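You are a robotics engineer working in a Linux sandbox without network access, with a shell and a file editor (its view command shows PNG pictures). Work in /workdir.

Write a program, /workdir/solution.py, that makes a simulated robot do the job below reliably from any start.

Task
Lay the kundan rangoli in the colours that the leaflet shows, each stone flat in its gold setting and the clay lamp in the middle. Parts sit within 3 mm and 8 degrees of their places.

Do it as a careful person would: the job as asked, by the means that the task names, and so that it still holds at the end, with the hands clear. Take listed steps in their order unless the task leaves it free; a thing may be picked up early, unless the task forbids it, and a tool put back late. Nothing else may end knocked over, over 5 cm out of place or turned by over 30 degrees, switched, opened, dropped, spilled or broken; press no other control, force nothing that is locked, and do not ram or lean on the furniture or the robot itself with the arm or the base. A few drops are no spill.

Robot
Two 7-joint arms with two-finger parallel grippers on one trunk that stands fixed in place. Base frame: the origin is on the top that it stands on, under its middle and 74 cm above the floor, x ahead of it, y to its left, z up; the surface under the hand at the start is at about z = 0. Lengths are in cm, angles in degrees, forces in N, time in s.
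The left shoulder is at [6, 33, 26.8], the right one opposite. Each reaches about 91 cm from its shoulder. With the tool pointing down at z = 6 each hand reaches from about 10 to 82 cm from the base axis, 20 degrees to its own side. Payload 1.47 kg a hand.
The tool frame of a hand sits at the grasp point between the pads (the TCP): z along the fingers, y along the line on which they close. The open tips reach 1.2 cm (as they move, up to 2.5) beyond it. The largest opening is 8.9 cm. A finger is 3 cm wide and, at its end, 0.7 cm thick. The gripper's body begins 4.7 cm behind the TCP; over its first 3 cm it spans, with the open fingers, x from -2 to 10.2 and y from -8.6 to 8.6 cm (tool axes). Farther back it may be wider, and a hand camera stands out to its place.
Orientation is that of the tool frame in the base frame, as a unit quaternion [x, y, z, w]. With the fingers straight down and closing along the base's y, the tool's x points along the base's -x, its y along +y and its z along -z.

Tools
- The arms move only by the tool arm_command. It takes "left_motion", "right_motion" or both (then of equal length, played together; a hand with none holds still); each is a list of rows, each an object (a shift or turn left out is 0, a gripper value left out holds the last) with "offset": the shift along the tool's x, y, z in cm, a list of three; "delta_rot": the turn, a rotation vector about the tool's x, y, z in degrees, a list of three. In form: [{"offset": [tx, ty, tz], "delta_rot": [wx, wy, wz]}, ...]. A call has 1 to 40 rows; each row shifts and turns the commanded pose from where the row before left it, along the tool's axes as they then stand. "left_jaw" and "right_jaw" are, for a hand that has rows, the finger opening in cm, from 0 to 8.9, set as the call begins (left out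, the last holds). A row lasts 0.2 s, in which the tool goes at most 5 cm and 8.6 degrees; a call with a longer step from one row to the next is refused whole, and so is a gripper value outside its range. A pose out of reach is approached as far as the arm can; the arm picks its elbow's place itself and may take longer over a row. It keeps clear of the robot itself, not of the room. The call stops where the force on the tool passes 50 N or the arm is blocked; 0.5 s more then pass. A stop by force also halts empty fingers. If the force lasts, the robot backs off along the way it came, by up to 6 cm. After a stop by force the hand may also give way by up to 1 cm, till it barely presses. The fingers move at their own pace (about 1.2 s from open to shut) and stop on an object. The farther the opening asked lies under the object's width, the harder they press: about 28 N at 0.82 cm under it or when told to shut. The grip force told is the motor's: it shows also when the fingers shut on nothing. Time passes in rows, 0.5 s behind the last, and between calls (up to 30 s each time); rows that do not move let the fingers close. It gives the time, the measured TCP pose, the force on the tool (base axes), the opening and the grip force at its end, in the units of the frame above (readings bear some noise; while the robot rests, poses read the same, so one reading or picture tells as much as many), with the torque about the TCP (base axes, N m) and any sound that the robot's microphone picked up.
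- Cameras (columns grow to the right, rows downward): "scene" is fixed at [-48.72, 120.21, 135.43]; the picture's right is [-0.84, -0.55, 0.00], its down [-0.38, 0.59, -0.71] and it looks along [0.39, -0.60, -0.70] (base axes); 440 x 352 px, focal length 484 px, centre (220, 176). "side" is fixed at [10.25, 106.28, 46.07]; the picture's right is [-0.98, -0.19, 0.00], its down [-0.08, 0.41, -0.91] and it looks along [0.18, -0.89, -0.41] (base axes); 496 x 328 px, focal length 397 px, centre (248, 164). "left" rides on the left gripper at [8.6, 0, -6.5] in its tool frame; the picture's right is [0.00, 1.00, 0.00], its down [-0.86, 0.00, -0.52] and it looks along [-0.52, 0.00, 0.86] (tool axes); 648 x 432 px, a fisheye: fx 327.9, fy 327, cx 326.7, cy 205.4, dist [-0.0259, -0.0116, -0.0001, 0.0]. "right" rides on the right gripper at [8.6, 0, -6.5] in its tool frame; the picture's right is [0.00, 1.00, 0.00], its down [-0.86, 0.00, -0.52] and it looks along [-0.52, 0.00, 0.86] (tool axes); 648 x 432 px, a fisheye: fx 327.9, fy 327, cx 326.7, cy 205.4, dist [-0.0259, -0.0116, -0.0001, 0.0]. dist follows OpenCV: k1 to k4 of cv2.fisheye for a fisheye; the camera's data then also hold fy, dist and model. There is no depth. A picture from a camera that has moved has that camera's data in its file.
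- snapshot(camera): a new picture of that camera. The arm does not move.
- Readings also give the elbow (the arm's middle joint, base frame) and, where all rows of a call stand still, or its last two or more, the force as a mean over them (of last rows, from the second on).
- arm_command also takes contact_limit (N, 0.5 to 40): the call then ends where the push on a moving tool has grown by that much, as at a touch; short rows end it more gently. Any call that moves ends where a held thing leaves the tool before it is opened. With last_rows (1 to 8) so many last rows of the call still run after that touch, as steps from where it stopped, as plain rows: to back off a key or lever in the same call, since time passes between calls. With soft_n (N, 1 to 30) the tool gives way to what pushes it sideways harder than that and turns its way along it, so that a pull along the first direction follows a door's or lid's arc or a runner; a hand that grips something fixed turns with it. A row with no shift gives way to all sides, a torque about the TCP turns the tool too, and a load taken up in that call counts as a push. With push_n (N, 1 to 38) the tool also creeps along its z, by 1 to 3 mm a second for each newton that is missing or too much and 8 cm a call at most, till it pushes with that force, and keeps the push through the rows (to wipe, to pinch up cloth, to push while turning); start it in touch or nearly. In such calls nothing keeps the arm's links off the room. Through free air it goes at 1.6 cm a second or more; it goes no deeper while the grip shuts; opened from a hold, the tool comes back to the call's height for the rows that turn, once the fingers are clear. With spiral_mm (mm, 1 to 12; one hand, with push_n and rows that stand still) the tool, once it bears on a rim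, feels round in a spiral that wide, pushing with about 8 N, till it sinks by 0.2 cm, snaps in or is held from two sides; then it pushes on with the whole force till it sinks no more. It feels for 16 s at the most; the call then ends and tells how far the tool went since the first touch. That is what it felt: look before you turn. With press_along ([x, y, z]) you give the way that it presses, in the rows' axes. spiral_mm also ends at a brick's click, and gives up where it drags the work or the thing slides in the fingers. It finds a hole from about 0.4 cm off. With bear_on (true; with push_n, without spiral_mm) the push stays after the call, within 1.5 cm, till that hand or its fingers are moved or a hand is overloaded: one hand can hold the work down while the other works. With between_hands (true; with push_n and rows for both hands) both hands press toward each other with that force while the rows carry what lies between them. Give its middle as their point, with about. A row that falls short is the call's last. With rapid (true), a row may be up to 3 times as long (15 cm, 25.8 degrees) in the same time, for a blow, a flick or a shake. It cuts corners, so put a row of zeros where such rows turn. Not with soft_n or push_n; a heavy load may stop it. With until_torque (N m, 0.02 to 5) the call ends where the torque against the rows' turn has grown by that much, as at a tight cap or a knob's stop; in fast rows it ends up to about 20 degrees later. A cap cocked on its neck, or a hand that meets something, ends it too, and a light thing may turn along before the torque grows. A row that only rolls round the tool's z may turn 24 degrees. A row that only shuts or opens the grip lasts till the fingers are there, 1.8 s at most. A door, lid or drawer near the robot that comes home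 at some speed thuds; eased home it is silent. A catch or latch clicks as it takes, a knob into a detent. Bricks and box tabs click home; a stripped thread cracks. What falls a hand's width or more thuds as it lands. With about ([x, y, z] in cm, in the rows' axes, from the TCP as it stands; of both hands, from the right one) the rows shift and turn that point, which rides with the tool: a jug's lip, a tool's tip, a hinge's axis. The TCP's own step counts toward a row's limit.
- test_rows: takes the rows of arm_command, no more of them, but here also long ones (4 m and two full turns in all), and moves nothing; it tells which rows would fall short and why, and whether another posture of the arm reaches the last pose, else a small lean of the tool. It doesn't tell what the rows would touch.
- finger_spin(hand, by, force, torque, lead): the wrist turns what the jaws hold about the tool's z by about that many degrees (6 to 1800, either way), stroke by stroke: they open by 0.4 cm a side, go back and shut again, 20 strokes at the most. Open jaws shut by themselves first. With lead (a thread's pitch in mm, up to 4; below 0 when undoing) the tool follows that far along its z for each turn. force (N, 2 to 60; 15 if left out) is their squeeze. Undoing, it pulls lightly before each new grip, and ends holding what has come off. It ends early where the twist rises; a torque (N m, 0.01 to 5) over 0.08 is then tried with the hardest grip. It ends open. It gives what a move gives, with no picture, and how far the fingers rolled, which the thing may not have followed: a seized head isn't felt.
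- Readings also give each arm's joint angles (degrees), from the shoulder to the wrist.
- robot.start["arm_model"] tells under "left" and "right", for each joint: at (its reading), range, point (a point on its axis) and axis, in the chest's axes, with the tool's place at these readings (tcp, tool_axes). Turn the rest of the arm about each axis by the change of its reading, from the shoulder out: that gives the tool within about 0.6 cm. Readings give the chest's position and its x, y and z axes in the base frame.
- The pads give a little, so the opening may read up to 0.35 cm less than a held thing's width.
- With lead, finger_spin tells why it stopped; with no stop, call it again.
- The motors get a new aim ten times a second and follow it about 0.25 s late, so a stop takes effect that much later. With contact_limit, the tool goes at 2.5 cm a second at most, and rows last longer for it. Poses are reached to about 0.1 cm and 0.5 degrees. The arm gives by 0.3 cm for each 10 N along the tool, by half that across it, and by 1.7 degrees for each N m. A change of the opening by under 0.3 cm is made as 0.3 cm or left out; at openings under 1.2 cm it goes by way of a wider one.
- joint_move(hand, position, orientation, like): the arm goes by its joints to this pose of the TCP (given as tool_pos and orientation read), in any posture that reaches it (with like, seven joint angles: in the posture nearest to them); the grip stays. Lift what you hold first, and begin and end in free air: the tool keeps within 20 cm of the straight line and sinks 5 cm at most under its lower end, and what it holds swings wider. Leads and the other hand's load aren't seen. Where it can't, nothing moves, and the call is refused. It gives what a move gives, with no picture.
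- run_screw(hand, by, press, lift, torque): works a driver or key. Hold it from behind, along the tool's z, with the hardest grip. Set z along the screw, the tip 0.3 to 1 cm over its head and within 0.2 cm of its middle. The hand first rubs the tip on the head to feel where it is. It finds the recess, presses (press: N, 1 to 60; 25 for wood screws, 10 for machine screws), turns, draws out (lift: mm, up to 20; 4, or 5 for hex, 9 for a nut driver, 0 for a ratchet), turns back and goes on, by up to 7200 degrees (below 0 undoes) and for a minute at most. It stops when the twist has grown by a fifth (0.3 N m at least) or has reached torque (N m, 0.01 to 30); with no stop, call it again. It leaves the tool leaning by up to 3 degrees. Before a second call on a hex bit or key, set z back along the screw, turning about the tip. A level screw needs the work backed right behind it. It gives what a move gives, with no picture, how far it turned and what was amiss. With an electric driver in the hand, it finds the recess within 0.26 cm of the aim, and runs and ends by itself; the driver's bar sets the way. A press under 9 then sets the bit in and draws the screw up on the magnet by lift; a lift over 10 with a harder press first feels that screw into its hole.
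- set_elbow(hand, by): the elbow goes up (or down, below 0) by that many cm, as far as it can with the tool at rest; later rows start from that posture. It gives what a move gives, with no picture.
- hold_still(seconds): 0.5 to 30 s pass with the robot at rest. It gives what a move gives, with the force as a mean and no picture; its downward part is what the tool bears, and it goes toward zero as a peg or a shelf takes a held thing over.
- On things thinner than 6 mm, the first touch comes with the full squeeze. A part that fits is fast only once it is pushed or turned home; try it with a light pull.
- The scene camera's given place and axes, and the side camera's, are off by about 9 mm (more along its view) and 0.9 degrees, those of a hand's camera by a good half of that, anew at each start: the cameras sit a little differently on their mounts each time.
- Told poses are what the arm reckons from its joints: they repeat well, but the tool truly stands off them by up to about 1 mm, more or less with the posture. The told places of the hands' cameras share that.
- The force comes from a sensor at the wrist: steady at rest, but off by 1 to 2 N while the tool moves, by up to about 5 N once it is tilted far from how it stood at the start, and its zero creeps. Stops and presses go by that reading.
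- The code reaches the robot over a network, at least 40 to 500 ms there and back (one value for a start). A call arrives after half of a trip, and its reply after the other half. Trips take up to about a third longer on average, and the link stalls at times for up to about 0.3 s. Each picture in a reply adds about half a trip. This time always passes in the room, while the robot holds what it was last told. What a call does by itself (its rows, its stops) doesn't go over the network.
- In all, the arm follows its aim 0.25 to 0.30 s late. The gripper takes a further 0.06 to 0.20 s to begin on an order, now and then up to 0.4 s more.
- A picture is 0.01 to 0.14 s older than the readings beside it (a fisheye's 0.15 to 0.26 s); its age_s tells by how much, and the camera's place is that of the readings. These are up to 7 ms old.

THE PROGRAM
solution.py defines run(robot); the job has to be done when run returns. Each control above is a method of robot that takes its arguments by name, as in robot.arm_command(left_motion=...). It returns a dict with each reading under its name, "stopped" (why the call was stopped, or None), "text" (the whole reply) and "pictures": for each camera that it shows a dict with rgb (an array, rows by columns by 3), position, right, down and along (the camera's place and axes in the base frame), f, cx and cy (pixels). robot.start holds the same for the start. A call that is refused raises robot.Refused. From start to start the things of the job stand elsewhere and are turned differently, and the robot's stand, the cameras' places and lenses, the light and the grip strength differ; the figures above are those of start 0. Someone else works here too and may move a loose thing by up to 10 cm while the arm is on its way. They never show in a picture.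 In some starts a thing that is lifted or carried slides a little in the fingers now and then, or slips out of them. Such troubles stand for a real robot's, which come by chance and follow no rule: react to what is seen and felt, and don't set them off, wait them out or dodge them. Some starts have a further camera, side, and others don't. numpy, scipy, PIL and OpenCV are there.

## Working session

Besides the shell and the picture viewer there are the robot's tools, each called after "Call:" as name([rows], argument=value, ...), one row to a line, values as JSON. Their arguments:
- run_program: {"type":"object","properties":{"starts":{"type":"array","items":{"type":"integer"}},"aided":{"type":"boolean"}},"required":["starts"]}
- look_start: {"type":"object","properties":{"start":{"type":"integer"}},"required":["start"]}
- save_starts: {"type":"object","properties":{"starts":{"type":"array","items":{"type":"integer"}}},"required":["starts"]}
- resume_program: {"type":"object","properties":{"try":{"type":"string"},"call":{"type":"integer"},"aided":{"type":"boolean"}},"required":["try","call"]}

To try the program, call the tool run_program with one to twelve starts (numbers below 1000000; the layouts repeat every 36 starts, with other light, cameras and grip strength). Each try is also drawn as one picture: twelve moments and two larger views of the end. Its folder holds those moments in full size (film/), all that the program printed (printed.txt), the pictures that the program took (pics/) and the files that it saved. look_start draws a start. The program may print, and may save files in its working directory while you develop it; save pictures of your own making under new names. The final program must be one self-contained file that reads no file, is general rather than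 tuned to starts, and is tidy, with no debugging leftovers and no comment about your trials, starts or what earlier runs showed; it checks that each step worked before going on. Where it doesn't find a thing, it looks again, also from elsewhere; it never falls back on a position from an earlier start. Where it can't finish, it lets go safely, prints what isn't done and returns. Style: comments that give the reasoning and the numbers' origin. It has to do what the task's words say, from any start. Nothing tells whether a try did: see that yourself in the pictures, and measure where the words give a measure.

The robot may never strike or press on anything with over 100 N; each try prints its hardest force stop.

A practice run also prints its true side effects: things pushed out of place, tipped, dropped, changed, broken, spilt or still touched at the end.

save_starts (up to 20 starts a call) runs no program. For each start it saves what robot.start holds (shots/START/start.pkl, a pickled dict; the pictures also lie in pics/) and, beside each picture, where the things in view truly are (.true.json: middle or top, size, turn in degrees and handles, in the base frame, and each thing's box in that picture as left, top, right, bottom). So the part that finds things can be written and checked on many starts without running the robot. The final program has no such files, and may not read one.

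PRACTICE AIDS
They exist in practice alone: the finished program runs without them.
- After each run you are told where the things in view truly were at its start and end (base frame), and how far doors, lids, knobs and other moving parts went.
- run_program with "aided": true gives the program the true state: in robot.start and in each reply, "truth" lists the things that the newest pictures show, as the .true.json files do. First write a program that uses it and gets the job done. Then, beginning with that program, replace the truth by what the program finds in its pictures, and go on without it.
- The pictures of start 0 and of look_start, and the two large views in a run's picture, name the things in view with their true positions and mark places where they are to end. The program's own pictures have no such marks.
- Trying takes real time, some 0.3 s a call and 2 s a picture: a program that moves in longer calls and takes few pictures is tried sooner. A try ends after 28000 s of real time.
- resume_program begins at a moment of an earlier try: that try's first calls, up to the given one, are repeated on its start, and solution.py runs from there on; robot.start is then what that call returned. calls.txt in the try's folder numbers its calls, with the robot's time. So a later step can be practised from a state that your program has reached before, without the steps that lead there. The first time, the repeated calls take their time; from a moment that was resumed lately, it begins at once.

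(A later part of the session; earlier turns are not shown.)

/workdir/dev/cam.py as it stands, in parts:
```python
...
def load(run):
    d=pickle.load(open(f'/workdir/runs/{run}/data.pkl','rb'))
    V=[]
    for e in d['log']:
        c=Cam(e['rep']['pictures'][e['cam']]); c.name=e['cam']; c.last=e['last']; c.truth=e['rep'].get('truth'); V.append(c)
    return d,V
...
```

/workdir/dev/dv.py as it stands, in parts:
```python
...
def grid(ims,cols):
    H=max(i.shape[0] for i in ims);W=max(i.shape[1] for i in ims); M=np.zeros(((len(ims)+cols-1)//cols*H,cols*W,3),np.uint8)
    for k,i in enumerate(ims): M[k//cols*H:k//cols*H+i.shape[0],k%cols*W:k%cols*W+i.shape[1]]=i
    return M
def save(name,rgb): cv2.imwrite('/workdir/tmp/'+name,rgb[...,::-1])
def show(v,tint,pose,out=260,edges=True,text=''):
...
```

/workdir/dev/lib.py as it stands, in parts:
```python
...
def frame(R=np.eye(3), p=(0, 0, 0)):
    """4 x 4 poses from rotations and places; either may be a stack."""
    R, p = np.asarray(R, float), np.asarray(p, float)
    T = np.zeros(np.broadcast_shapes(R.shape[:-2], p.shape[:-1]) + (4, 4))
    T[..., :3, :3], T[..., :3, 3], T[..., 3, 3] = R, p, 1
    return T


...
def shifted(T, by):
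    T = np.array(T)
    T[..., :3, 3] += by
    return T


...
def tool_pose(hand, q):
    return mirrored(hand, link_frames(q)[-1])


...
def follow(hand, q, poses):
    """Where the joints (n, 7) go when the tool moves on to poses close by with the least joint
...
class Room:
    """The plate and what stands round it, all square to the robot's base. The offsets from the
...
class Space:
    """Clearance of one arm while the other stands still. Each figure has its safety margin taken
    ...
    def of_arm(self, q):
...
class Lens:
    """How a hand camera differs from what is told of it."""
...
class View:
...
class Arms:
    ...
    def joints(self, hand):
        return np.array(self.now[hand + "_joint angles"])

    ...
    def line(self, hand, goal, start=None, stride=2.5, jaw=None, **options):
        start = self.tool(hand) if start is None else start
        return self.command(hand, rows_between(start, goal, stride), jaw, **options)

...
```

```bash
cd /workdir && head -c 24000 runs/006_start0/printed.txt | cut -c1-230
```

```text
[  15   27.9    18] calibrated left [ 0.43 -0.08 -0.47 -0.02  0.01  0.25  0.    0.11 -0.01 -0.  ] [1.23 1.   0.78] plate [34.56 16.98  1.86] yaw -0.09
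[  38   72.4    45] calibrated right [ 0.26 -0.07 -1.15 -0.12 -0.11  0.06  0.    0.29  0.14 -0.  ] [1.23 1.   0.77] plate [34.51 17.02  1.86] yaw -0.27
[  46   97.1    58] room [ 19.01  51.01 -24.04  57.86] -52.84001831566373 74.21383001992677 [52.96 16.91] crgrgrgobobobypypyp
[  46   97.1    58]   part red [21.78 37.54  1.9 ] 4 36
[  46   97.1    58]   part green [37.72 37.08  1.9 ] 3 34
[  46   97.1    58]   part green [24.75 51.21  1.9 ] 4 35
[  46   97.1    58]   part green [29.34 59.08  1.  ] 3 37
[  46   97.1    58]   part orange [22.43 59.05  1.  ] 3 35
[  46   97.1    58]   part blue [50.21 51.9   1.9 ] 3 43
[  46   97.1    58]   part pink [30.32 38.64  1.9 ] 3 34
[  46   97.1    58]   part pink [36.68 43.75  1.9 ] 5 36
[  46   97.1    58]   part yellow [46.29 43.54  1.9 ] 4 38
[  46   97.1    58]   part blue [ 18.94 110.02   1.  ] 2 71
[  46   97.1    58]   part red [28.26 -4.38  1.9 ] 3 36
[  46   97.1    58]   part orange [15.09  8.09  1.  ] 2 34
[  46   97.1    58]   part blue [  9.06 -13.42   1.  ] 4 35
[  46   97.1    58]   part blue [ 24.6  -30.76   1.  ] 5 37
[  46   97.1    58]   part pink [ 26.81 -23.2    1.9 ] 4 37
[  46   97.1    58]   part yellow [20.17 -6.48  1.9 ] 5 34
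[  46   97.1    58]   part yellow [36.15 12.31  2.86] 1 37
[  46   97.1    58]   part clay [ 31.12 -15.98   2.05] 3 35
[  46   97.1    58]   part red [ 39.48 -23.37   1.9 ] 3 34
[  46   97.1    58]   part orange [ 48.78 -18.57   1.9 ] 2 41
[  46   97.1    58]   part yellow [ 50.52 -13.2    1.9 ] 1 40
[  46   97.1    58]   part blue [36.6  31.19  1.9 ] 1 58
[  46   97.1    58] == handle clay lamp [ 31.12 -15.98   2.05] setbacks 0
[  50  104.4    63]   lying clay [48, 50] [ 31.13 -15.7    2.12] tilt 0.0 yaw -0.0 True score 0.87 cpu 0.2 
[  50  104.4    64]   grasp right straight tool [ 31.13 -15.7    4.7 ] tilt 0 open 6.3 cost 13 q [ 28. -19.   7. 160.   3.  39. -18.] cpu 0.6
[  52  107.5    66]   refit 52 [ 31.14 -15.69   2.14] tilt 0.1 yaw -0.3 
[  53  111.8    67]     arm_command right at [ 31.13 -15.68   4.69] w 6.26 F [-0.3, -0.3, 0.0]   
[  54  111.8    68]   refit 54 [ 31.13 -15.69   2.14] tilt 0.2 yaw -0.2 
[  55  116.7    72]     arm_command right at [ 31.12 -15.69  11.19] w 5.11 F [-0.2, 0.0, -0.5]   
[  56  116.7    73]   held 56  c [-0.04  0.03  2.6 ] d [-0.03  0.03  0.02] rot [-0.26 -0.23  0.02] score 0.79 world [ 31.12 -15.7    8.58] tilt 0.5 yaw -0.1 
[  58  119.8    76]   held 58  c [-0.03  0.01  2.58] d [ 0.01 -0.02 -0.02] rot [-0.59  0.28 -0.02] score 0.66 world [34.48 17.02  8.54] tilt 0.8 yaw 59.6 
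[  58  119.8    76]   plate 58 (array([ 0.01, -0.  ,  0.02]), array([ 0.  , -0.04, -0.02]))
[  59  123.6    78]     arm_command right at [34.5  17.06  6.48] w 5.11 F [-0.2, -0.2, -0.2]   
[  60  123.6    79]   held 60  c [-0.    0.02  2.57] d [ 0.02  0.01 -0.01] rot [ 0.33 -0.37 -0.05] score 0.65 world [34.52 17.1   3.98] tilt 0.5 yaw 59.6 
[  60  123.6    79]   plate 60 (array([-0.01,  0.02,  0.03]), array([ 0.01, -0.03, -0.01]))
[  61  127.8    82]     arm_command right at [34.53 17.    5.67] w 5.11 F [-0.2, -0.1, 0.5] STOP:stopped in row 12 (right hand): the force on the tool changed by as much as was asked; the commanded pose now lies on the row's line,
[  62  127.8    83]   held 62  c [0.1  0.03 2.53] d [ 0.11  0.   -0.04] rot [ 0.38 -1.11 -0.  ] score 0.60 world [34.49 17.1   3.14] tilt 1.3 yaw 60.2 
[  63  132.2    85]     arm_command right at [34.54 16.97  9.69] w 6.09 F [-0.3, -0.2, 0.0]   
[  64  132.2    86] == handle red drop [28.38 -4.22  1.9 ] setbacks 0
[  68  141.4    92]   lying red [66, 68] [28.45 -4.15  1.92] tilt 0.1 yaw 22.9 True score 0.87 cpu 0.5 TRUE d=[ 0.05 -0.05  0.02] yaw 23.0 tilt 0
[  68  141.4    92]   grasp right straight tool [27.87 -4.4   3.94] tilt 0 open 4.4 cost 13 q [ 54.  -8.  -2. 150.  -0.  39.  30.] cpu 0.1
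[  70  146.4    95]   refit 70 [28.45 -4.15  1.92] tilt 0.1 yaw 22.8 TRUE d=[ 0.05 -0.05  0.02] yaw 23.0 tilt 0
[  71  151.4    96]     arm_command right at [27.9  -4.41  3.92] w 4.38 F [-0.1, -0.2, -0.1]   
[  72  151.4    97]   refit 72 [28.45 -4.15  1.92] tilt 0.1 yaw 22.8 TRUE d=[ 0.05 -0.05  0.02] yaw 23.0 tilt 0
[  73  156.2   100]     arm_command right at [27.88 -4.45 10.48] w 3.29 F [-0.3, -0.2, -0.4]   
[  74  156.2   101]   held 74  c [0.56 0.02 2.01] d [-0.04  0.02  0.01] rot [-0.2  -0.25  0.16] score 0.52 world [28.44 -4.23  8.44] tilt 0.3 yaw 22.6 TRUE d=[ 0.04 -0.03  0.04] yaw 23.0 tilt 0
[  74  156.2   102]   held 74 SLID c [0.47 0.02 2.15] d [-0.12  0.02  0.14] rot [-0.24 -3.34 -0.01] score 0.57 world [28.36 -4.27  8.31] tilt 3.3 yaw 22.8 TRUE d=[-0.04 -0.07 -0.09] yaw 23.0 tilt 0
[  76  161.1   105]   held 76  c [0.55 0.03 2.03] d [-0.01  0.01  0.02] rot [-0.34  1.17  0.28] score 0.32 world [28.5  20.5   8.38] tilt 1.4 yaw 149.5 TRUE d=[0.1  0.   0.08] yaw 150.0 tilt 0
[  76  161.1   106]   held 76 SLID c [-0.17  0.    2.11] d [-0.73 -0.02  0.09] rot [ 0.07 14.43 -0.54] score 0.51 world [29.11 20.12  8.3 ] tilt 14.6 yaw 150.3 TRUE d=[ 0.71 -0.38  0.  ] yaw 150.0 tilt 0
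[  76  161.1   106]   plate 76 (array([-0.  , -0.05,  0.02]), array([-0.02,  0.02, -0.03]))
[  77  165.6   109]     arm_command right at [27.91 20.82  6.01] w 3.29 F [-0.3, 0.0, 0.4] STOP:stopped in row 10 (right hand): the force on the tool changed by as much as was asked; the commanded pose now lies on the row's line, 
[  77  165.6   109]   !! SETBACK something is in the way over the setting
Trying again: something is in the way over the setting
[  77  165.6   109]   put aside
[  81  176.9   119]     arm_command right at [32.81 -2.67  4.5 ] w 3.29 F [-0.3, -0.5, 0.7] STOP:stopped in row 22 (right hand): the force on the tool changed by as much as was asked; the commanded pose now lies on the row's line,
[  82  180.7   121]     arm_command right at [32.86 -2.61 10.18] w 4.3 F [0.0, -0.2, 0.1]   
[  82  180.7   121] == handle red drop [ 39.43 -23.24   1.9 ] setbacks 0
[  86  186.8   126]   lying red [84, 86] [ 39.33 -23.03   1.88] tilt 0.0 yaw 113.3 True score 0.77 cpu 0.4 TRUE d=[ 0.03 -0.03 -0.02] yaw 114.0 tilt 0
[  86  186.8   126]   grasp right straight tool [ 39.58 -23.62   3.9 ] tilt 0 open 4.4 cost 13 q [ 14. -10.   1. 152.   0.  39. -98.] cpu 0.1
[  88  192.4   129]   refit 88 [ 39.36 -23.05   1.92] tilt 0.0 yaw 113.3 TRUE d=[ 0.06 -0.05  0.02] yaw 114.0 tilt 0
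[  89  197.3   131]     arm_command right at [ 39.56 -23.62   3.96] w 4.3 F [-0.2, -0.1, -0.2]   
[  90  197.3   132]   refit 90 [ 39.37 -23.07   1.89] tilt 0.2 yaw 113.3 TRUE d=[ 0.07 -0.07 -0.01] yaw 114.0 tilt 0
[  91  201.9   135]     arm_command right at [ 39.5  -23.64  10.55] w 3.29 F [-0.5, -0.1, -0.3]   
[  92  201.9   136]   held 92  c [0.59 0.04 2.08] d [0.02 0.04 0.  ] rot [-0.02 -0.29  0.29] score 0.43 world [ 39.3  -23.05   8.44] tilt 0.1 yaw 113.3 TRUE d=[0.   0.05 0.04] yaw 114.0 tilt 0
[  92  201.9   136]   held 92 SLID c [0.5  0.04 2.19] d [-0.06  0.04  0.11] rot [ 0.05 -6.79  0.18] score 0.46 world [ 39.33 -23.12   8.33] tilt 6.6 yaw 113.4 TRUE d=[ 0.03 -0.02 -0.07] yaw 114.0 tilt 0
[  94  205.3   140]   held 94  c [0.56 0.03 2.1 ] d [-0.03 -0.01  0.01] rot [-0.37  0.86  0.15] score 0.35 world [28.48 20.48  8.4 ] tilt 1.0 yaw 149.6 TRUE d=[ 0.08 -0.02  0.  ] yaw 150.0 tilt 0
[  94  205.3   140]   held 94 SLID c [-0.16  0.01  2.13] d [-0.74 -0.03  0.05] rot [ 0.28 13.56 -0.43] score 0.51 world [29.09 20.11  8.36] tilt 13.6 yaw 150.1 TRUE d=[ 0.69 -0.39 -0.04] yaw 150.0 tilt 0
[  94  205.3   140]   plate 94 (array([ 0.02, -0.08,  0.02]), array([-0.06, -0.01, -0.04]))
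[  95  209.8   143]     arm_command right at [28.02 20.73  5.98] w 3.29 F [0.0, -0.3, 0.3] STOP:stopped in row 10 (right hand): the force on the tool changed by as much as was asked; the commanded pose now lies on the row's line, 
[  95  209.8   143]   !! SETBACK something is in the way over the setting
Trying again: something is in the way over the setting
[  95  209.8   143]   put aside
[  99  220.7   153]     arm_command right at [43.84 -0.58  4.54] w 3.29 F [-0.2, -0.7, 0.7] STOP:stopped in row 22 (right hand): the force on the tool changed by as much as was asked; the commanded pose now lies on the row's line,
[ 100  224.2   155]     arm_command right at [43.79 -0.63 10.12] w 4.3 F [0.2, -0.2, 0.2]   
[ 100  224.2   155] == handle red drop [43.54 -1.09  2.48] setbacks 1
[ 104  230.5   160]   lying red [102, 104] [43.68 -0.58  1.92] tilt 0.0 yaw 60.2 True score 0.87 cpu 0.4 TRUE d=[-0.02  0.02  0.02] yaw 60.0 tilt 0
[ 104  230.5   160]   grasp right straight tool [43.37 -1.14  3.94] tilt 0 open 4.4 cost 13 q [ 49.  14.  -9. 122.   3.  44. 158.] cpu 0.1
[ 106  237.2   164]   refit 106 [43.7  -0.6   1.93] tilt 0.1 yaw 60.3 TRUE d=[-0.    0.    0.03] yaw 60.0 tilt 0
[ 107  242.3   166]     arm_command right at [43.38 -1.1   3.97] w 4.3 F [-0.2, 0.0, 0.1]   
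[ 108  242.3   167]   !! SETBACK the red drop is not where it was measured
Trying again: the red drop is not where it was measured
[ 109  245.3   168] == handle red drop [32.62 -2.87  1.9 ] setbacks 1
[ 110  247.9   169]     joint_move right at [35.07 -2.55 10.86] w 4.3 F [-0.1, -0.3, 0.2]   OFF 8
[ 113  252.7   174]   lying red [111, 113] [32.85 -2.59  1.91] tilt 0.1 yaw 60.2 True score 0.85 cpu 0.5 TRUE d=[0.05 0.01 0.01] yaw 60.0 tilt 0
[ 113  252.7   174]   grasp right straight tool [32.54 -3.14  3.93] tilt 0 open 4.4 cost 13 q [101.  -2. -53. 142.  -2.  39. -10.] cpu 0.1
[ 115  256.3   176]   refit 115 [32.83 -2.61  1.9 ] tilt 0.1 yaw 60.3 TRUE d=[ 0.03 -0.01 -0.  ] yaw 60.0 tilt 0
[ 116  261.3   178]     arm_command right at [32.53 -3.17  3.86] w 4.3 F [-0.3, 0.0, 0.0]   
[ 117  261.3   179]   refit 117 [32.84 -2.6   1.91] tilt 0.1 yaw 60.5 TRUE d=[ 0.04 -0.    0.01] yaw 60.0 tilt 0
[ 118  266.2   182]     arm_command right at [32.56 -3.26 10.34] w 3.29 F [0.0, -0.1, -0.5]   
[ 119  266.2   183]   held 119  c [0.65 0.03 1.96] d [0.01 0.03 0.02] rot [-0.13  0.77  0.26] score 0.57 world [32.93 -2.66  8.34] tilt 0.9 yaw 60.0 TRUE d=[0.03 0.04 0.04] yaw 60.0 tilt 0
[ 121  269.8   187]   held 121  c [0.62 0.04 1.96] d [-0.04  0.01 -0.  ] rot [-0.3   0.17  0.51] score 0.29 world [28.51 20.49  8.39] tilt 0.4 yaw 149.0 TRUE d=[ 0.01 -0.01 -0.01] yaw 149.0 tilt 1
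[ 121  269.8   187]   held 121 SLID c [0.02 0.02 1.91] d [-0.63 -0.01 -0.05] rot [-0.04 14.55 -0.5 ] score 0.44 world [29.01 20.17  8.45] tilt 14.4 yaw 150.0 TRUE d=[ 0.51 -0.33  0.05] yaw 149.0 tilt 1
[ 121  269.8   187]   plate 121 (array([-0.03, -0.05, -0.01]), array([-0.04,  0.01, -0.03]))
[ 121  269.8   187]   !! SETBACK the part has slid too far for the fingers to clear the rim
Trying again: the part has slid too far for the fingers to clear the rim
[ 121  269.8   187]   put aside
[ 125  281.6   197]     arm_command right at [34.82 -2.75  4.49] w 3.29 F [-0.4, -0.7, 0.6] STOP:stopped in row 20 (right hand): the force on the tool changed by as much as was asked; the commanded pose now lies on the row's line,
[ 126  285.2   199]     arm_command right at [34.8  -2.81 10.13] w 4.3 F [0.2, 0.0, 0.3]   
[ 126  285.2   199] == handle red drop [43.39 -7.73  1.9 ] setbacks 0
[ 130  290.8   204]   lying red [128, 130] [43.53 -7.63  1.91] tilt 0.1 yaw 69.3 True score 0.84 cpu 0.5 TRUE d=[ 0.03 -0.03  0.01] yaw 70.0 tilt 0
[ 130  290.8   204]   grasp right straight tool [43.3  -8.23  3.93] tilt 0 open 4.4 cost 13 q [ 21.   7.  13. 132.  -2.  41. -34.] cpu 0.1
[ 132  295.1   206]   refit 132 [43.53 -7.65  1.9 ] tilt 0.1 yaw 69.6 TRUE d=[ 0.03 -0.05  0.  ] yaw 70.0 tilt 0
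[ 133  300.0   208]     arm_command right at [43.26 -8.27  4.01] w 4.3 F [-0.4, -0.2, 0.3]   
[ 134  300.0   209]   refit 134 [43.54 -7.63  1.94] tilt 0.1 yaw 69.7 TRUE d=[ 0.04 -0.03  0.04] yaw 70.0 tilt 0
[ 135  304.9   212]     arm_command right at [43.23 -8.28 10.49] w 3.29 F [-0.2, -0.2, -0.3]   
[ 136  304.9   214]   held 136  c [0.68 0.03 2.08] d [0.01 0.03 0.02] rot [-0.12  1.41  0.24] score 0.53 world [43.53 -7.59  8.37] tilt 1.4 yaw 69.1 TRUE d=[0.03 0.01 0.07] yaw 69.0 tilt 0
[ 136  304.9   214]   held 136 SLID c [0.68 0.03 2.1 ] d [0.   0.03 0.03] rot [-0.03  2.05  0.31] score 0.55 world [43.52 -7.59  8.36] tilt 2.0 yaw 69.0 TRUE d=[0.02 0.01 0.06] yaw 69.0 tilt 0
[ 138  308.4   217]   held 138  c [0.65 0.04 2.08] d [-0.03  0.01  0.  ] rot [-0.32  0.23  0.42] score 0.30 world [28.54 20.5   8.38] tilt 0.4 yaw 149.2 TRUE d=[0.04 0.   0.08] yaw 150.0 tilt 1
[ 138  308.4   218]   held 138 SLID c [-0.05  0.01  2.16] d [-0.73 -0.02  0.08] rot [-0.1  12.17 -0.33] score 0.47 world [29.13 20.13  8.31] tilt 12.2 yaw 149.9 TRUE d=[ 0.63 -0.37  0.01] yaw 150.0 tilt 1
[ 138  308.4   218]   plate 138 (array([ 0.  , -0.04,  0.02]), array([-0.03, -0.01, -0.03]))
[ 139  313.0   221]     arm_command right at [28.05 20.79  6.08] w 3.29 F [-0.2, -0.6, 0.6] STOP:stopped in row 10 (right hand): the force on the tool changed by as much as was asked; the commanded pose now lies on the row's line,
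[ 139  313.0   221]   !! SETBACK something is in the way over the setting
Trying again: something is in the way over the setting
[ 139  313.0   221]   put aside
[ 143  323.7   230]     arm_command right at [45.91 -0.65  4.61] w 3.29 F [-0.4, -0.7, 0.5] STOP:stopped in row 21 (right hand): the force on the tool changed by as much as was asked; the commanded pose now lies on the row's line,
[ 144  327.5   232]     arm_command right at [45.85 -0.69 10.16] w 4.3 F [0.0, -0.3, 0.0]   
[ 144  327.5   232] == handle red drop [45.68 -1.07  2.5 ] setbacks 1
[ 148  334.3   238]   lying red [146, 148] [45.94 -0.59  1.93] tilt 0.0 yaw 61.3 True score 0.82 cpu 0.5 TRUE d=[0.04 0.01 0.03] yaw 61.0 tilt 0
[ 148  334.3   238]   grasp right straight tool [45.64 -1.15  3.95] tilt 0 open 4.4 cost 13 q [ 50.  17. -12. 118.   5.  45. -26.] cpu 0.1
[ 150  340.5   241]   refit 150 [45.94 -0.6   1.92] tilt 0.1 yaw 61.5 TRUE d=[0.04 0.   0.02] yaw 61.0 tilt 0
[ 151  345.4   243]     arm_command right at [45.63 -1.19  3.95] w 4.3 F [-0.3, 0.0, 0.4]   
[ 152  345.4   244]   refit 152 [45.93 -0.6   1.93] tilt 0.1 yaw 61.6 TRUE d=[ 0.03 -0.    0.03] yaw 61.0 tilt 0
[ 153  350.3   248]     arm_command right at [45.59 -1.28 10.45] w 3.29 F [-0.4, -0.4, -0.3]   
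[ 154  350.3   249]   held 154  c [0.64 0.03 2.03] d [-0.01  0.03  0.01] rot [-0.48 -0.01  0.12] score 0.55 world [45.9  -0.68  8.43] tilt 0.3 yaw 61.5 TRUE d=[-0.    0.02  0.03] yaw 62.0 tilt 0
[ 154  350.3   249]   held 154 SLID c [0.61 0.03 2.1 ] d [-0.04  0.03  0.08] rot [-0.22  0.96  0.16] score 0.61 world [45.89 -0.71  8.36] tilt 1.2 yaw 61.5 TRUE d=[-0.01 -0.01 -0.04] yaw 62.0 tilt 0
[ 156  353.9   253]   held 156  c [0.63 0.03 2.04] d [-0.01 -0.    0.01] rot [-0.11  0.71  0.41] score 0.34 world [28.52 20.55  8.36] tilt 0.6 yaw 149.2 TRUE d=[0.02 0.05 0.06] yaw 150.0 tilt 0
[ 156  353.9   253]   held 156 SLID c [-0.06  0.01  2.08] d [-0.7  -0.02  0.04] rot [ 0.17 13.44 -0.29] score 0.46 world [29.1  20.18  8.33] tilt 13.3 yaw 149.8 TRUE d=[ 0.6  -0.32  0.03] yaw 150.0 tilt 0
[ 156  353.9   253]   plate 156 (array([-0.03, -0.04,  0.02]), array([-0.04,  0.02, -0.04]))
[ 157  358.5   256]     arm_command right at [28.04 20.76  6.03] w 3.29 F [-0.6, -0.4, 0.2] STOP:stopped in row 10 (right hand): the force on the tool changed by as much as was asked; the commanded pose now lies on the row's line,
[ 157  358.5   256]   !! SETBACK something is in the way over the setting
Trying again: something is in the way over the setting
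[ 157  358.5   256]   put aside
[ 161  369.4   266]     arm_command right at [45.99 -0.75  4.55] w 3.29 F [-0.5, -0.7, 1.0] STOP:stopped in row 21 (right hand): the force on the tool changed by as much as was asked; the commanded pose now lies on the row's line,
[ 162  373.2   268]     arm_command right at [45.96 -0.78 10.12] w 4.3 F [-0.3, -0.3, 0.0]   
[ 162  373.2   268] == handle green drop [37.72 37.08  1.9 ] setbacks 0
[ 167  382.7   275]   lying green [165, 167] [37.43 37.07  1.94] tilt 0.1 yaw -171.4 True score 0.84 cpu 0.4 TRUE d=[ 0.13 -0.03  0.04] yaw -171.0 tilt 0
[ 167  382.7   276]   lying pink [165, 167] [30.33 38.64  1.91] tilt 0.0 yaw 30.2 True score 0.76 cpu 0.2 TRUE d=[0.03 0.04 0.01] yaw -98.0 tilt 0
[ 167  382.7   276]   lying pink [165, 167] [36.93 43.57  2.13] tilt 120.5 yaw -20.8 False score 0.27 cpu 0.1 
[ 167  382.7   276]   lying blue [165, 167] None False score 0.00 cpu 0.0 
[ 167  382.7   276]   grasp left straight tool [38.75 37.27  3.96] tilt 0 open 4.4 cost 29 q [-18. -14.  11. 155.   4.  39.  -2.] cpu 0.1
[ 169  385.9   278]   refit 169 [37.43 37.07  1.93] tilt 0.1 yaw -171.5 TRUE d=[ 0.13 -0.03  0.03] yaw -171.0 tilt 0
[ 170  390.9   280]     arm_command left at [38.74 37.27  3.89] w 4.41 F [-0.2, -0.2, 0.9]   
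[ 171  390.9   281]   refit 171 [37.43 37.08  1.92] tilt 0.1 yaw -171.6 TRUE d=[ 0.13 -0.02  0.02] yaw -171.0 tilt 0
[ 172  396.5   285]     arm_command left at [38.75 37.29 10.28] w 3.29 F [0.0, 0.0, 0.4]   
[ 173  396.5   286]   held 173  c [-1.37  0.01  1.99] d [-0.03  0.01  0.01] rot [ 0.05 -0.2   0.16] score 0.66 world [37.4  37.09  8.29] tilt 0.3 yaw -172.0 TRUE d=[-0.   -0.01  0.09] yaw -172.0 tilt 0
[ 175  399.9   289]   held 175  c [-1.39  0.03  2.01] d [-0.01  0.02  0.02] rot [-0.19  0.    0.15] score 0.48 world [28.49 13.5   8.3 ] tilt 0.2 yaw -150.5 TRUE d=[-0.01 -0.1  -0.  ] yaw -150.0 tilt 1
[ 175  399.9   290]   held 175 SLID c [-1.55  0.02  2.17] d [-0.18  0.01  0.18] rot [ 0.12 -1.64  0.28] score 0.57 world [28.35 13.43  8.13] tilt 1.5 yaw -150.6 TRUE d=[-0.15 -0.17 -0.17] yaw -150.0 tilt 1
[ 175  399.9   290]   plate 175 (array([ 0.08, -0.11,  0.01]), array([-0.13, -0.05,  0.16]))
[ 176  404.1   292]     arm_command left at [29.77 14.16  5.86] w 3.29 F [-0.2, 0.0, 0.3]   
[ 177  404.1   293]   held 177  c [-1.33  0.06  2.03] d [0.06 0.03 0.02] rot [-0.16  0.74 -0.21] score 0.27 world [28.65 13.47  3.82] tilt 0.9 yaw -149.8 TRUE d=[ 0.05 -0.03  0.02] yaw -150.0 tilt 1
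[ 177  404.1   294]   held 177 SLID c [-1.95  0.04  2.27] d [-0.57  0.02  0.26] rot [-0.29  6.32 -0.15] score 0.39 world [28.11 13.17  3.58] tilt 6.5 yaw -149.8 TRUE d=[-0.49 -0.33 -0.22] yaw -150.0 tilt 1
[ 177  404.1   294]   plate 177 (array([ 0.1 , -0.07,  0.04]), array([-0.1 , -0.06,  0.17]))
[ 178  406.9   296]     arm_command left at [30.46 14.61  5.81] w 3.29 F [0.2, 0.1, -0.3]   
[ 179  406.9   297]   held 179  c [-2.16  0.06  2.27] d [-0.21  0.01  0.  ] rot [-0.29  0.4   0.  ] score 0.37 world [28.38 13.38  3.79] tilt 0.5 yaw -150.1 TRUE d=[-0.62 -0.52 -0.11] yaw -150.0 tilt 6
[ 179  406.9   297]   held 179 SLID c [-2.44  0.06  2.3 ] d [-0.49  0.01  0.04] rot [-0.11  6.92 -0.27] score 0.40 world [28.14 13.23  3.79] tilt 6.5 yaw -149.8 TRUE d=[-0.86 -0.67 -0.11] yaw -150.0 tilt 6
[ 179  406.9   297]   plate 179 (array([ 0.09, -0.09,  0.04]), array([-0.15, -0.09,  0.18]))
[ 180  409.3   299]     arm_command left at [30.64 14.73  5.79] w 3.29 F [-0.2, 0.0, -0.3]   
[ 181  409.3   300]   held 181  c [-2.25  0.07  2.28] d [-0.09  0.01  0.01] rot [-0.39  0.94 -0.39] score 0.35 world [28.5  13.45  3.79] tilt 1.2 yaw -149.7 TRUE d=[-0.7  -0.55 -0.11] yaw -150.0 tilt 6
[ 181  409.3   300]   held 181 SLID c [-2.42  0.05  2.27] d [-0.26 -0.    0.  ] rot [-0.21  6.75 -0.5 ] score 0.45 world [28.36 13.38  3.82] tilt 6.8 yaw -149.6 TRUE d=[-0.84 -0.62 -0.08] yaw -150.0 tilt 6
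[ 181  409.3   300]   plate 181 (array([ 0.1 , -0.09,  0.05]), array([-0.13, -0.07,  0.16]))
[ 182  413.1   303]     arm_command left at [30.82 14.67  5.42] w 3.29 F [-0.1, 0.2, 0.7] STOP:stopped in row 8 (left hand): the force on the tool changed by as much as was asked; the commanded pose now lies on the row's line, as 
[ 183  413.1   306]   held 183  c [-2.31  0.09  2.29] d [-0.06  0.02  0.01] rot [-0.36  0.37  0.13] score 0.31 world [28.57 13.38  3.41] tilt 0.5 yaw -150.3 TRUE d=[-0.73 -0.62 -0.19] yaw -150.0 tilt 7
[ 183  413.1   307]   held 183 SLID c [-2.63  0.07  2.41] d [-0.37 -0.    0.13] rot [-0.42  4.53 -0.16] score 0.44 world [28.27 13.25  3.33] tilt 4.5 yaw -150.0 TRUE d=[-1.03 -0.75 -0.27] yaw -150.0 tilt 7
[ 183  413.1   307]   !! SETBACK the green drop stands on the rim
Trying again: the green drop stands on the rim
[ 183  413.1   307]   put aside
[ 187  426.4   318]     arm_command left at [25.73  1.05  4.07] w 3.29 F [0.0, -0.1, 0.8] STOP:stopped in row 24 (left hand): the force on the tool changed by as much as was asked; the commanded pose now lies on the row's line, as
[ 188  430.0   320]     arm_command left at [25.71  1.03 10.06] w 4.27 F [0.0, 0.0, 0.5]   
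[ 188  430.0   320] == handle red drop [22.06 37.5   1.9 ] setbacks 0
[ 192  438.8   327]   lying red [190, 192] [21.69 37.24  1.88] tilt 0.0 yaw -111.0 True score 0.82 cpu 0.4 TRUE d=[ 0.09 -0.06 -0.02] yaw -111.0 tilt 0
[ 192  438.8   327]   grasp left straight tool [21.92 37.84  3.9 ] tilt 0 open 4.4 cost 13 q [ 32. -23. -37. 159. 159. -42. -98.] cpu 0.1
[ 194  445.4   332]   refit 194 [21.74 37.23  1.92] tilt 0.0 yaw -111.1 TRUE d=[ 0.14 -0.07  0.02] yaw -111.0 tilt 0
[ 195  450.4   334]     arm_command left at [22.04 37.83  3.92] w 4.27 F [0.0, -0.2, 0.1]   
[ 196  450.4   335]   refit 196 [21.76 37.23  1.91] tilt 0.1 yaw -111.1 TRUE d=[ 0.16 -0.07  0.01] yaw -111.0 tilt 0
[ 197  455.0   339]     arm_command left at [21.96 37.83 10.44] w 3.33 F [0.3, -0.5, 0.1]   
[ 198  455.0   340]   held 198  c [-0.58  0.04  2.01] d [0.06 0.04 0.04] rot [-0.09  1.08 -0.1 ] score 0.56 world [21.76 37.29  8.37] tilt 1.1 yaw -111.3 TRUE d=[ 0.16 -0.01  0.07] yaw -111.0 tilt 0
[ 199  455.0   341]   !! SETBACK a move was refused: it found no way there; nothing moved
Trying again: a move was refused: it found no way there; nothing moved
[ 199  455.0   341]   put aside
[ 200  455.0   342]   !! SETBACK a move was refused: it found no way there; nothing moved
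Trying again: a move was refused: it found no way there; nothing moved
[ 200  455.0   342] == handle green drop [25.4  51.92  1.9 ] setbacks 0
[ 201  455.0   343]   !! SETBACK a move was refused: it found no way there; nothing moved
Trying again: a move was refused: it found no way there; nothing moved
[ 201  455.0   343]   put aside
[ 202  455.0   344]   !! SETBACK a move was refused: it found no way there; nothing moved
Trying again: a move was refused: it found no way there; nothing moved
[ 202  455.0   344] == handle green drop [28.79 59.29  1.  ] setbacks 0
[ 203  455.0   345]   !! SETBACK a move was refused: it found no way there; nothing moved
Trying again: a move was refused: it found no way there; nothing moved
[ 203  455.0   345]   put aside
[ 204  455.0   347]   !! SETBACK a move was refused: it found no way there; nothing moved
Trying again: a move was refused: it found no way there; nothing moved
[ 204  455.0   347] == handle green drop [25.4  51.92  1.9 ] setbacks 1
[ 205  455.0   347]   !! SETBACK a move was refused: it found no way there; nothing moved
Trying again: a move was refused: it found no way there; nothing moved
[ 205  455.0   347]   put aside
[ 206  455.0   348]   !! SETBACK a move was refused: it found no way there; nothing moved
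Trying again: a move was refused: it found no way there; nothing moved
[ 206  455.0   348] == handle green drop [28.79 59.29  1.  ] setbacks 1
[ 207  455.0   349]   !! SETBACK a move was refused: it found no way there; nothing moved
Trying again: a move was refused: it found no way there; nothing moved
[ 207  455.0   349]   put aside
[ 208  455.0   350]   !! SETBACK a move was refused: it found no way there; nothing moved
Trying again: a move was refused: it found no way there; nothing moved
[ 208  455.0   350
```

View /workdir/runs/006_start0/film.png

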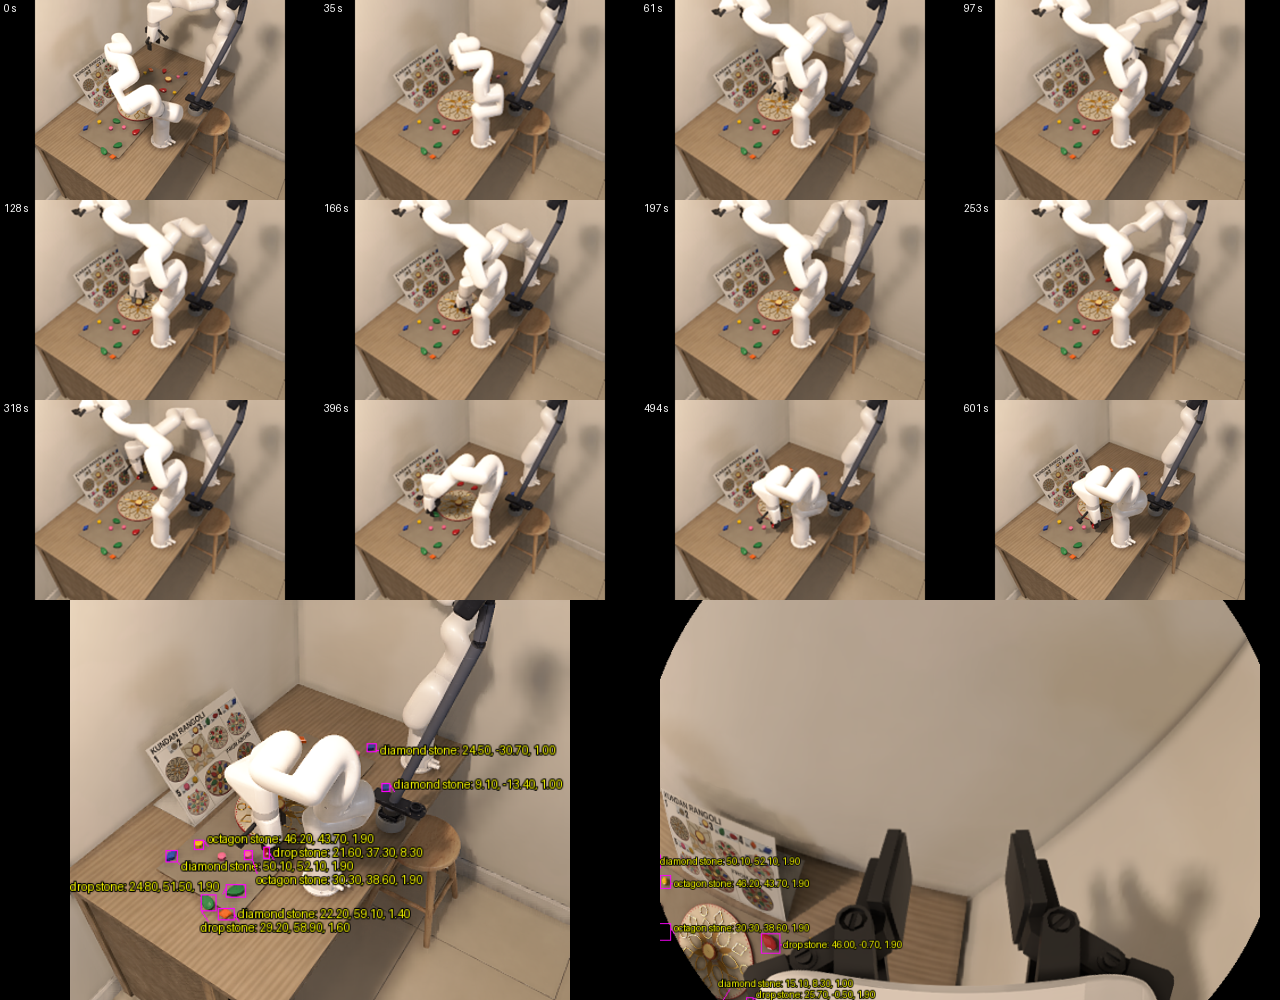

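```bash
cd /workdir && cat >> dev/dv.py <<'EOF'
import json,glob
class Run:
    def __init__(s,name):
        s.dir=glob.glob('/workdir/runs/%s*'%name)[0]; d=pickle.load(open(s.dir+'/log.pkl','rb')); s.log=d['log']; s.plate=d['plate']
        s.room=Room(s.plate); vars(s.room).update(d['room']); s.views={e[1]:e for e in s.log if e[0]=='view'}
        s.lens={}
        for e in s.views.values(): L=Lens(); L.fix=e[4]; L.grey=e[5]; s.lens[e[2]]=L
    def view(s,n):
        _,n,hand,tool,fix,grey,op=s.views[n][:7]
        p=json.load(open('%s/pics/%03d_%s.json'%(s.dir,n,hand))); p['rgb']=cv2.imread('%s/pics/%03d_%s.png'%(s.dir,n,hand))[...,::-1].copy()
        v=View(p,s.lens[hand]); v.tool=tool; v.n=n; v.hand=hand; v.opening=op; return v
    def held(s,n): return [e for e in s.log if e[0]=='held' and e[1]==n]
EOF
cat runs/006_start0/pics/076_right.json | head -c 900; echo
cat > dev/h1.py <<'EOF'
from dv import *
r=Run('006'); ims=[]
for n in (56,60,62,74,76,94,173,175,177):
    v=r.view(n); e=r.held(n)[0]
    ims.append(show(v,e[2],v.tool@e[3],420,text=str(n)))
save('a.png',grid(ims,3))
EOF
cd dev && python3 h1.py
```

```text
cat: runs/006_start0/pics/076_right.json: No such file or directory
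Traceback (most recent call last):
  File "/workdir/dev/h1.py", line 4, in <module>
    v=r.view(n); e=r.held(n)[0]
  File "/workdir/dev/dv.py", line 37, in view
    p=json.load(open('%s/pics/%03d_%s.json'%(s.dir,n,hand))); p['rgb']=cv2.imread('%s/pics/%03d_%s.png'%(s.dir,n,hand))[...,::-1].copy()
                ~~~~^^^^^^^^^^^^^^^^^^^^^^^^^^^^^^^^^^^^^^^
FileNotFoundError: [Errno 2] No such file or directory: '/workdir/runs/006_start0/pics/056_right.json'
```

```bash
cd /workdir && ls runs/006_start0 runs/006_start0/pics | head -60; ls runs/006_start0/pics | wc -l; sed -n 1,10p runs/006_start0/calls.txt; grep -c snapshot runs/006_start0/calls.txt; ls runs/005_start0/pics | head -20
```

```text
runs/006_start0:
calls.txt
film
film.png
log.pkl
pics
printed.txt
solution.py

runs/006_start0/pics:
000_left.json
000_left.png
000_right.json
000_right.png
000_scene.json
000_scene.png
000_side.json
000_side.png
002_left.json
002_left.png
006_left.json
006_left.png
008_left.json
008_left.png
011_left.json
011_left.png
013_left.json
013_left.png
016_left.json
016_left.png
018_left.json
018_left.png
021_left.json
021_left.png
023_left.json
023_left.png
026_left.json
026_left.png
028_left.json
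028_left.png
031_left.json
031_left.png
035_right.json
035_right.png
037_right.json
037_right.png
040_right.json
040_right.png
042_right.json
042_right.png
045_right.json
045_right.png
047_right.json
047_right.png
050_right.json
050_right.png
052_right.json
052_right.png
055_right.json
055_right.png
180
1 1.8 s arm_command
2 2.5 s snapshot
3 4.8 s joint_move
4 6.9 s joint_move
5 7.5 s snapshot
6 9.9 s joint_move
7 10.5 s snapshot
8 16.9 s joint_move
9 17.4 s snapshot
10 19.2 s joint_move
86
000_left.json
000_left.png
000_right.json
000_right.png
000_scene.json
000_scene.png
000_side.json
000_side.png
004_left.json
004_left.png
006_left.json
006_left.png
009_left.json
009_left.png
011_left.json
011_left.png
014_left.json
014_left.png
016_left.json
016_left.png
```

```bash
cd /workdir && python3 - <<'EOF'
s=open('dev/dv.py').read()
s=s.replace("        s.lens={}\n","        s.lens={}; fs=sorted((f[:-4] for f in glob.glob(s.dir+'/pics/*.png') if '/000_' not in f),key=lambda f:int(f.split('/')[-1].split('_')[0])); s.files=dict(zip(sorted(s.views)[::-1],fs[::-1]))\n")
s=s.replace("json.load(open('%s/pics/%03d_%s.json'%(s.dir,n,hand)))","json.load(open(s.files[n]+'.json'))").replace("cv2.imread('%s/pics/%03d_%s.png'%(s.dir,n,hand))","cv2.imread(s.files[n]+'.png')")
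open('dev/dv.py','w').write(s)
EOF
cat runs/006_start0/pics/055_right.json; cd dev && python3 h1.py
```

```text
{"position": [16.37, -42.18, 33.94], "right": [-0.3434, 0.9392, 0.0017], "down": [0.9335, 0.3412, 0.1104], "along": [0.1031, 0.0395, -0.9938], "f": 327.9, "cx": 326.7, "cy": 205.4, "fy": 327.0, "dist": [-0.0259, -0.0116, -0.0001, 0.0], "model": "fisheye", "age_s": 0.216}
```

View /workdir/tmp/a.png

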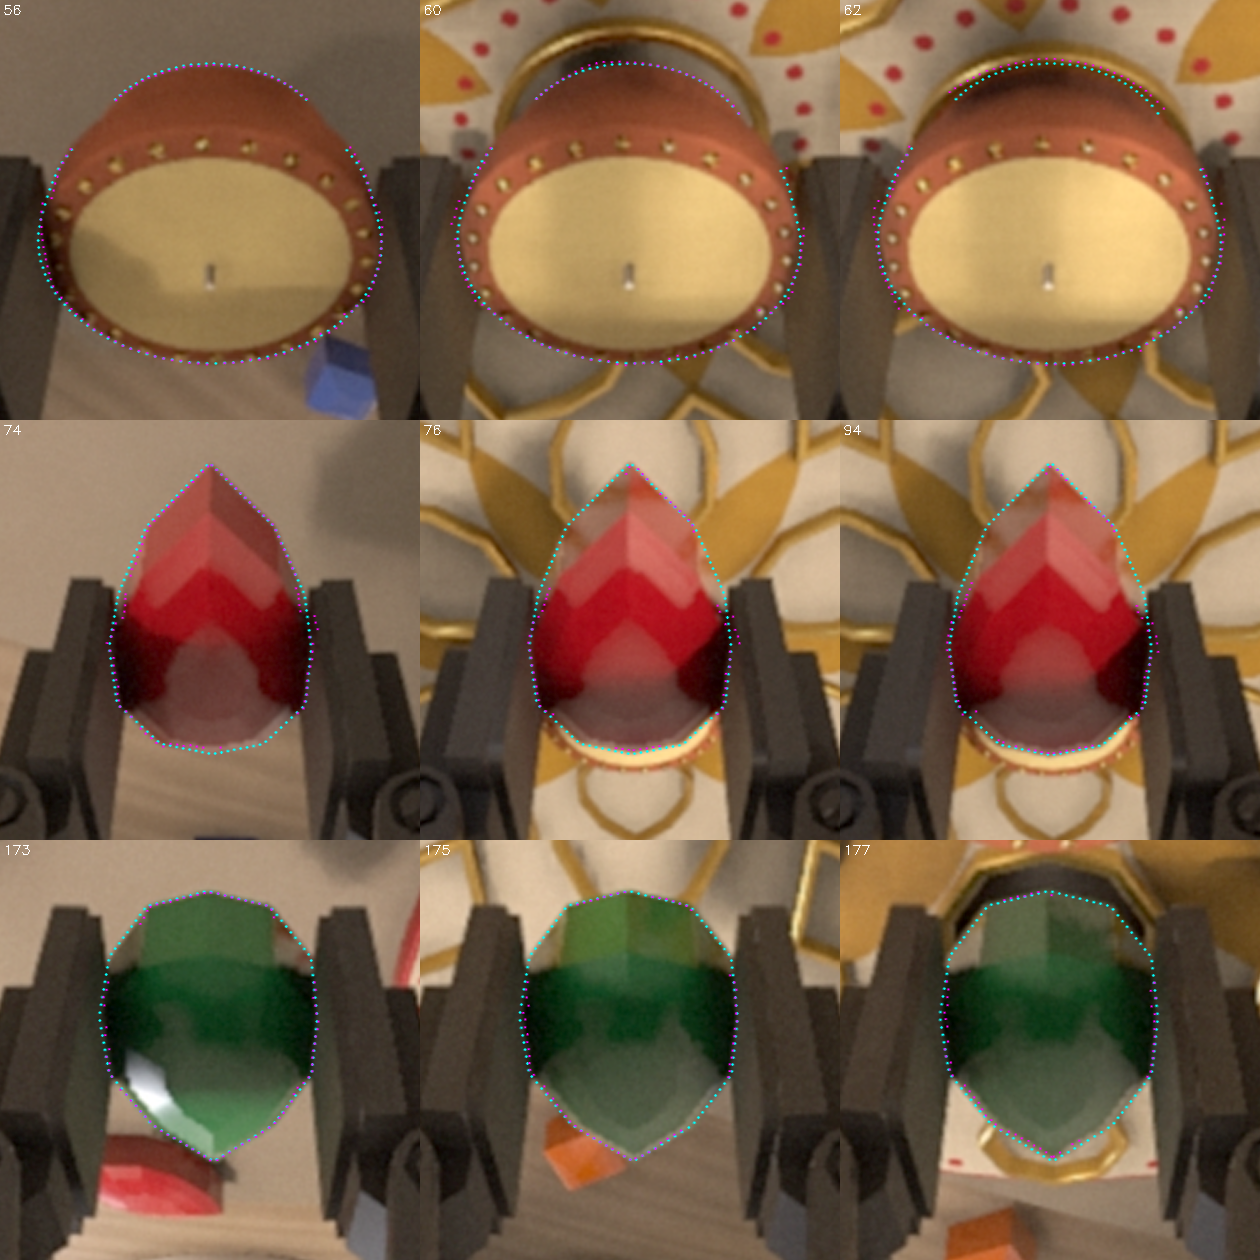

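```bash
cd /workdir && cat dev/lib.py > solution.py && cat >> solution.py <<'EOF'

def run(robot):
    np.set_printoptions(suppress=True,precision=1,linewidth=200)
    a=Arms(robot); h='left'
    a.now=robot.hold_still(seconds=0.5)
    q0=a.joints(h); print(q0, a.tool(h)[:3,3], 'space', Space(Room(frame(p=[34.5,17,1.86])),h,a.joints('right'),3.3).of_arm(q0))
    def go(q,tag):
        pose=tool_pose(h,q)
        try:
            a.now=robot.joint_move(hand=h,position=pose[:3,3].tolist(),like=q.tolist(),orientation=Rotation.from_matrix(pose[:3,:3]).as_quat().tolist())
            print(tag,'ok',q,a.joints(h)); return True
        except robot.Refused as e: print(tag,'refused',q,pose[:3,3],str(e)[:60]); return False
    T=a.tool(h)
    for tag,d in (('up1',[0,0,1]),('up5',[0,0,5]),('fwd8',[8,0,2])):
        q=follow(h,a.joints(h),shifted(T,d))[0]
        if go(q,tag): go(q0,'back')
    for tag,dq in (('q7',[0,0,0,0,0,0,40]),('q4',[0,0,0,-20,0,0,0]),('q5',[0,0,0,-10,-60,0,0]),('q6',[0,0,0,-10,0,40,0])):
        if go(q0+dq,tag): go(q0,'back')
    go(np.array([10,-15,0,140,0,50,60.]),'unflip')
    for k in range(3):
        a.line(h,shifted(a.tool(h),[2,0,5])); print(a.joints(h),a.tool(h)[:3,3],a.now['stopped'])
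        if go(np.array([10,-15,0,140,0,50,60.]),'unflip'): break
EOF
```

```text
(no output)
```

Call:
resume_program(try="006_start0", call=198)

```text
start 0: the program ran to its end; ended at 488 s after 22 calls; force stops 0; side effects: rangoli drop4 is still touched; picture: runs/007_start0/film.png
truly, at the start (base frame, cm): drop stone middle [28.4, -4.1, 1.9], turned 23.0 degrees; drop stone middle [24.8, 51.5, 1.9], turned 56.0 degrees; drop stone middle [39.3, -23.0, 1.9], turned 114.0 degrees; drop stone middle [29.2, 58.9, 1.6], turned -22.0 degrees; drop stone middle [21.6, 37.3, 1.9], turned -111.0 degrees; drop stone middle [37.3, 37.1, 1.9], turned -171.0 degrees; diamond stone middle [24.5, -30.7, 1.0], turned 73.0 degrees; diamond stone middle [15.1, 8.3, 1.0], turned 11.0 degrees; diamond stone middle [9.1, -13.4, 1.0], turned -102.0 degrees; diamond stone middle [22.2, 59.1, 1.4], turned -154.0 degrees; diamond stone middle [50.1, 52.1, 1.9], turned -91.0 degrees; diamond stone middle [49.0, -18.6, 1.9], turned -1.0 degrees; octagon stone middle [50.6, -13.2, 1.9], turned 147.0 degrees; octagon stone middle [26.8, -23.1, 1.9], turned 26.0 degrees; octagon stone middle [46.2, 43.7, 1.9], turned -38.0 degrees; octagon stone middle [30.3, 38.6, 1.9], turned -98.0 degrees
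truly, at the end (base frame, cm): drop stone middle [34.9, -2.6, 1.9], turned 60.0 degrees; drop stone middle [24.8, 51.5, 1.9], turned 56.0 degrees; drop stone middle [46.0, -0.7, 1.9], turned 60.0 degrees; drop stone middle [29.2, 58.9, 1.6], turned -22.0 degrees; drop stone middle [27.7, 37.3, 23.3], turned -111.0 degrees; drop stone middle [25.7, -0.5, 1.9], turned -90.0 degrees; diamond stone middle [24.5, -30.7, 1.0], turned 73.0 degrees; diamond stone middle [15.1, 8.3, 1.0], turned 11.0 degrees; diamond stone middle [9.1, -13.4, 1.0], turned -102.0 degrees; diamond stone middle [22.2, 59.1, 1.4], turned -153.0 degrees; diamond stone middle [50.1, 52.1, 1.9], turned -91.0 degrees; diamond stone middle [49.0, -18.6, 1.9], turned -1.0 degrees; octagon stone middle [50.6, -13.2, 1.9], turned 147.0 degrees; octagon stone middle [26.8, -23.1, 1.9], turned 26.0 degrees; octagon stone middle [46.2, 43.7, 1.9], turned -38.0 degrees; octagon stone middle [30.3, 38.6, 1.9], turned -98.0 degrees
[ 35.5 -24.6 -39.6 158.5 157.5 -43.4 -96. ] [21.9 37.8 10.4] space 5.942513278335485
up1 ok [ 35.  -26.3 -38.4 157.9 157.6 -45.9 -95.7] [ 35.  -26.3 -38.5 158.  157.5 -45.7 -95.6]
back ok [ 35.5 -24.6 -39.6 158.5 157.5 -43.4 -96. ] [ 35.8 -24.5 -39.7 158.5 157.5 -43.4 -95.8]
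up5 ok [ 34.  -32.2 -34.7 154.6 158.5 -55.1 -94.9] [ 34.3 -32.3 -34.9 154.6 158.3 -55.1 -94.7]
back ok [ 35.5 -24.6 -39.6 158.5 157.5 -43.4 -96. ] [ 36.6 -24.7 -40.6 158.5 156.9 -43.4 -95.3]
fwd8 ok [  49.8   -8.9  -56.2  141.1  169.6  -44.7 -109.9] [  50.5   -8.4  -57.2  140.7  170.3  -44.9 -110.8]
back ok [ 35.5 -24.6 -39.6 158.5 157.5 -43.4 -96. ] [ 37.8 -26.  -41.  159.  155.7 -43.8 -93.4]
q7 ok [ 35.5 -24.6 -39.6 158.5 157.5 -43.4 -56. ] [ 36.1 -24.7 -40.1 158.6 157.2 -43.3 -55.5]
back ok [ 35.5 -24.6 -39.6 158.5 157.5 -43.4 -96. ] [ 38.2 -25.5 -41.1 158.8 155.9 -43.7 -93.5]
q4 ok [ 35.5 -24.6 -39.6 138.5 157.5 -43.4 -96. ] [ 38.2 -25.3 -41.  138.6 155.3 -43.9 -93.3]
back ok [ 35.5 -24.6 -39.6 158.5 157.5 -43.4 -96. ] [ 37.2 -25.4 -40.9 158.8 156.4 -43.6 -94.7]
q5 ok [ 35.5 -24.6 -39.6 148.5  97.5 -43.4 -96. ] [ 33.1 -23.5 -37.6 148.3  98.3 -42.1 -96.2]
back ok [ 35.5 -24.6 -39.6 158.5 157.5 -43.4 -96. ] [ 37.1 -25.  -40.8 158.6 156.6 -43.6 -94.9]
q6 ok [ 35.5 -24.6 -39.6 148.5 157.5  -3.4 -96. ] [ 32.1 -23.9 -33.7 149.8 148.2  -2.6 -83.5]
back ok [ 35.5 -24.6 -39.6 158.5 157.5 -43.4 -96. ] [ 37.2 -25.1 -40.7 158.6 156.6 -43.7 -94.7]
unflip refused [ 10. -15.   0. 140.   0.  50.  60.] [45.1 26.1 19.2] it found no way there; nothing moved
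[ 38.4 -28.3 -39.  151.  158.6 -53.9 -95.6] [24.  37.9 15.4] None
unflip refused [ 10. -15.   0. 140.   0.  50.  60.] [45.1 26.1 19.2] it found no way there; nothing moved
[ 40.4 -28.5 -38.3 142.2 160.8 -62.4 -96.7] [26.  37.9 20.4] None
unflip refused [ 10. -15.   0. 140.   0.  50.  60.] [45.1 26.1 19.2] it found no way there; nothing moved
[ 42.7 -26.8 -38.7 132.4 162.8 -70.2 -98.3] [28.  37.8 25.4] None
unflip refused [ 10. -15.   0. 140.   0.  50.  60.] [45.1 26.1 19.2] it found no way there; nothing moved
```

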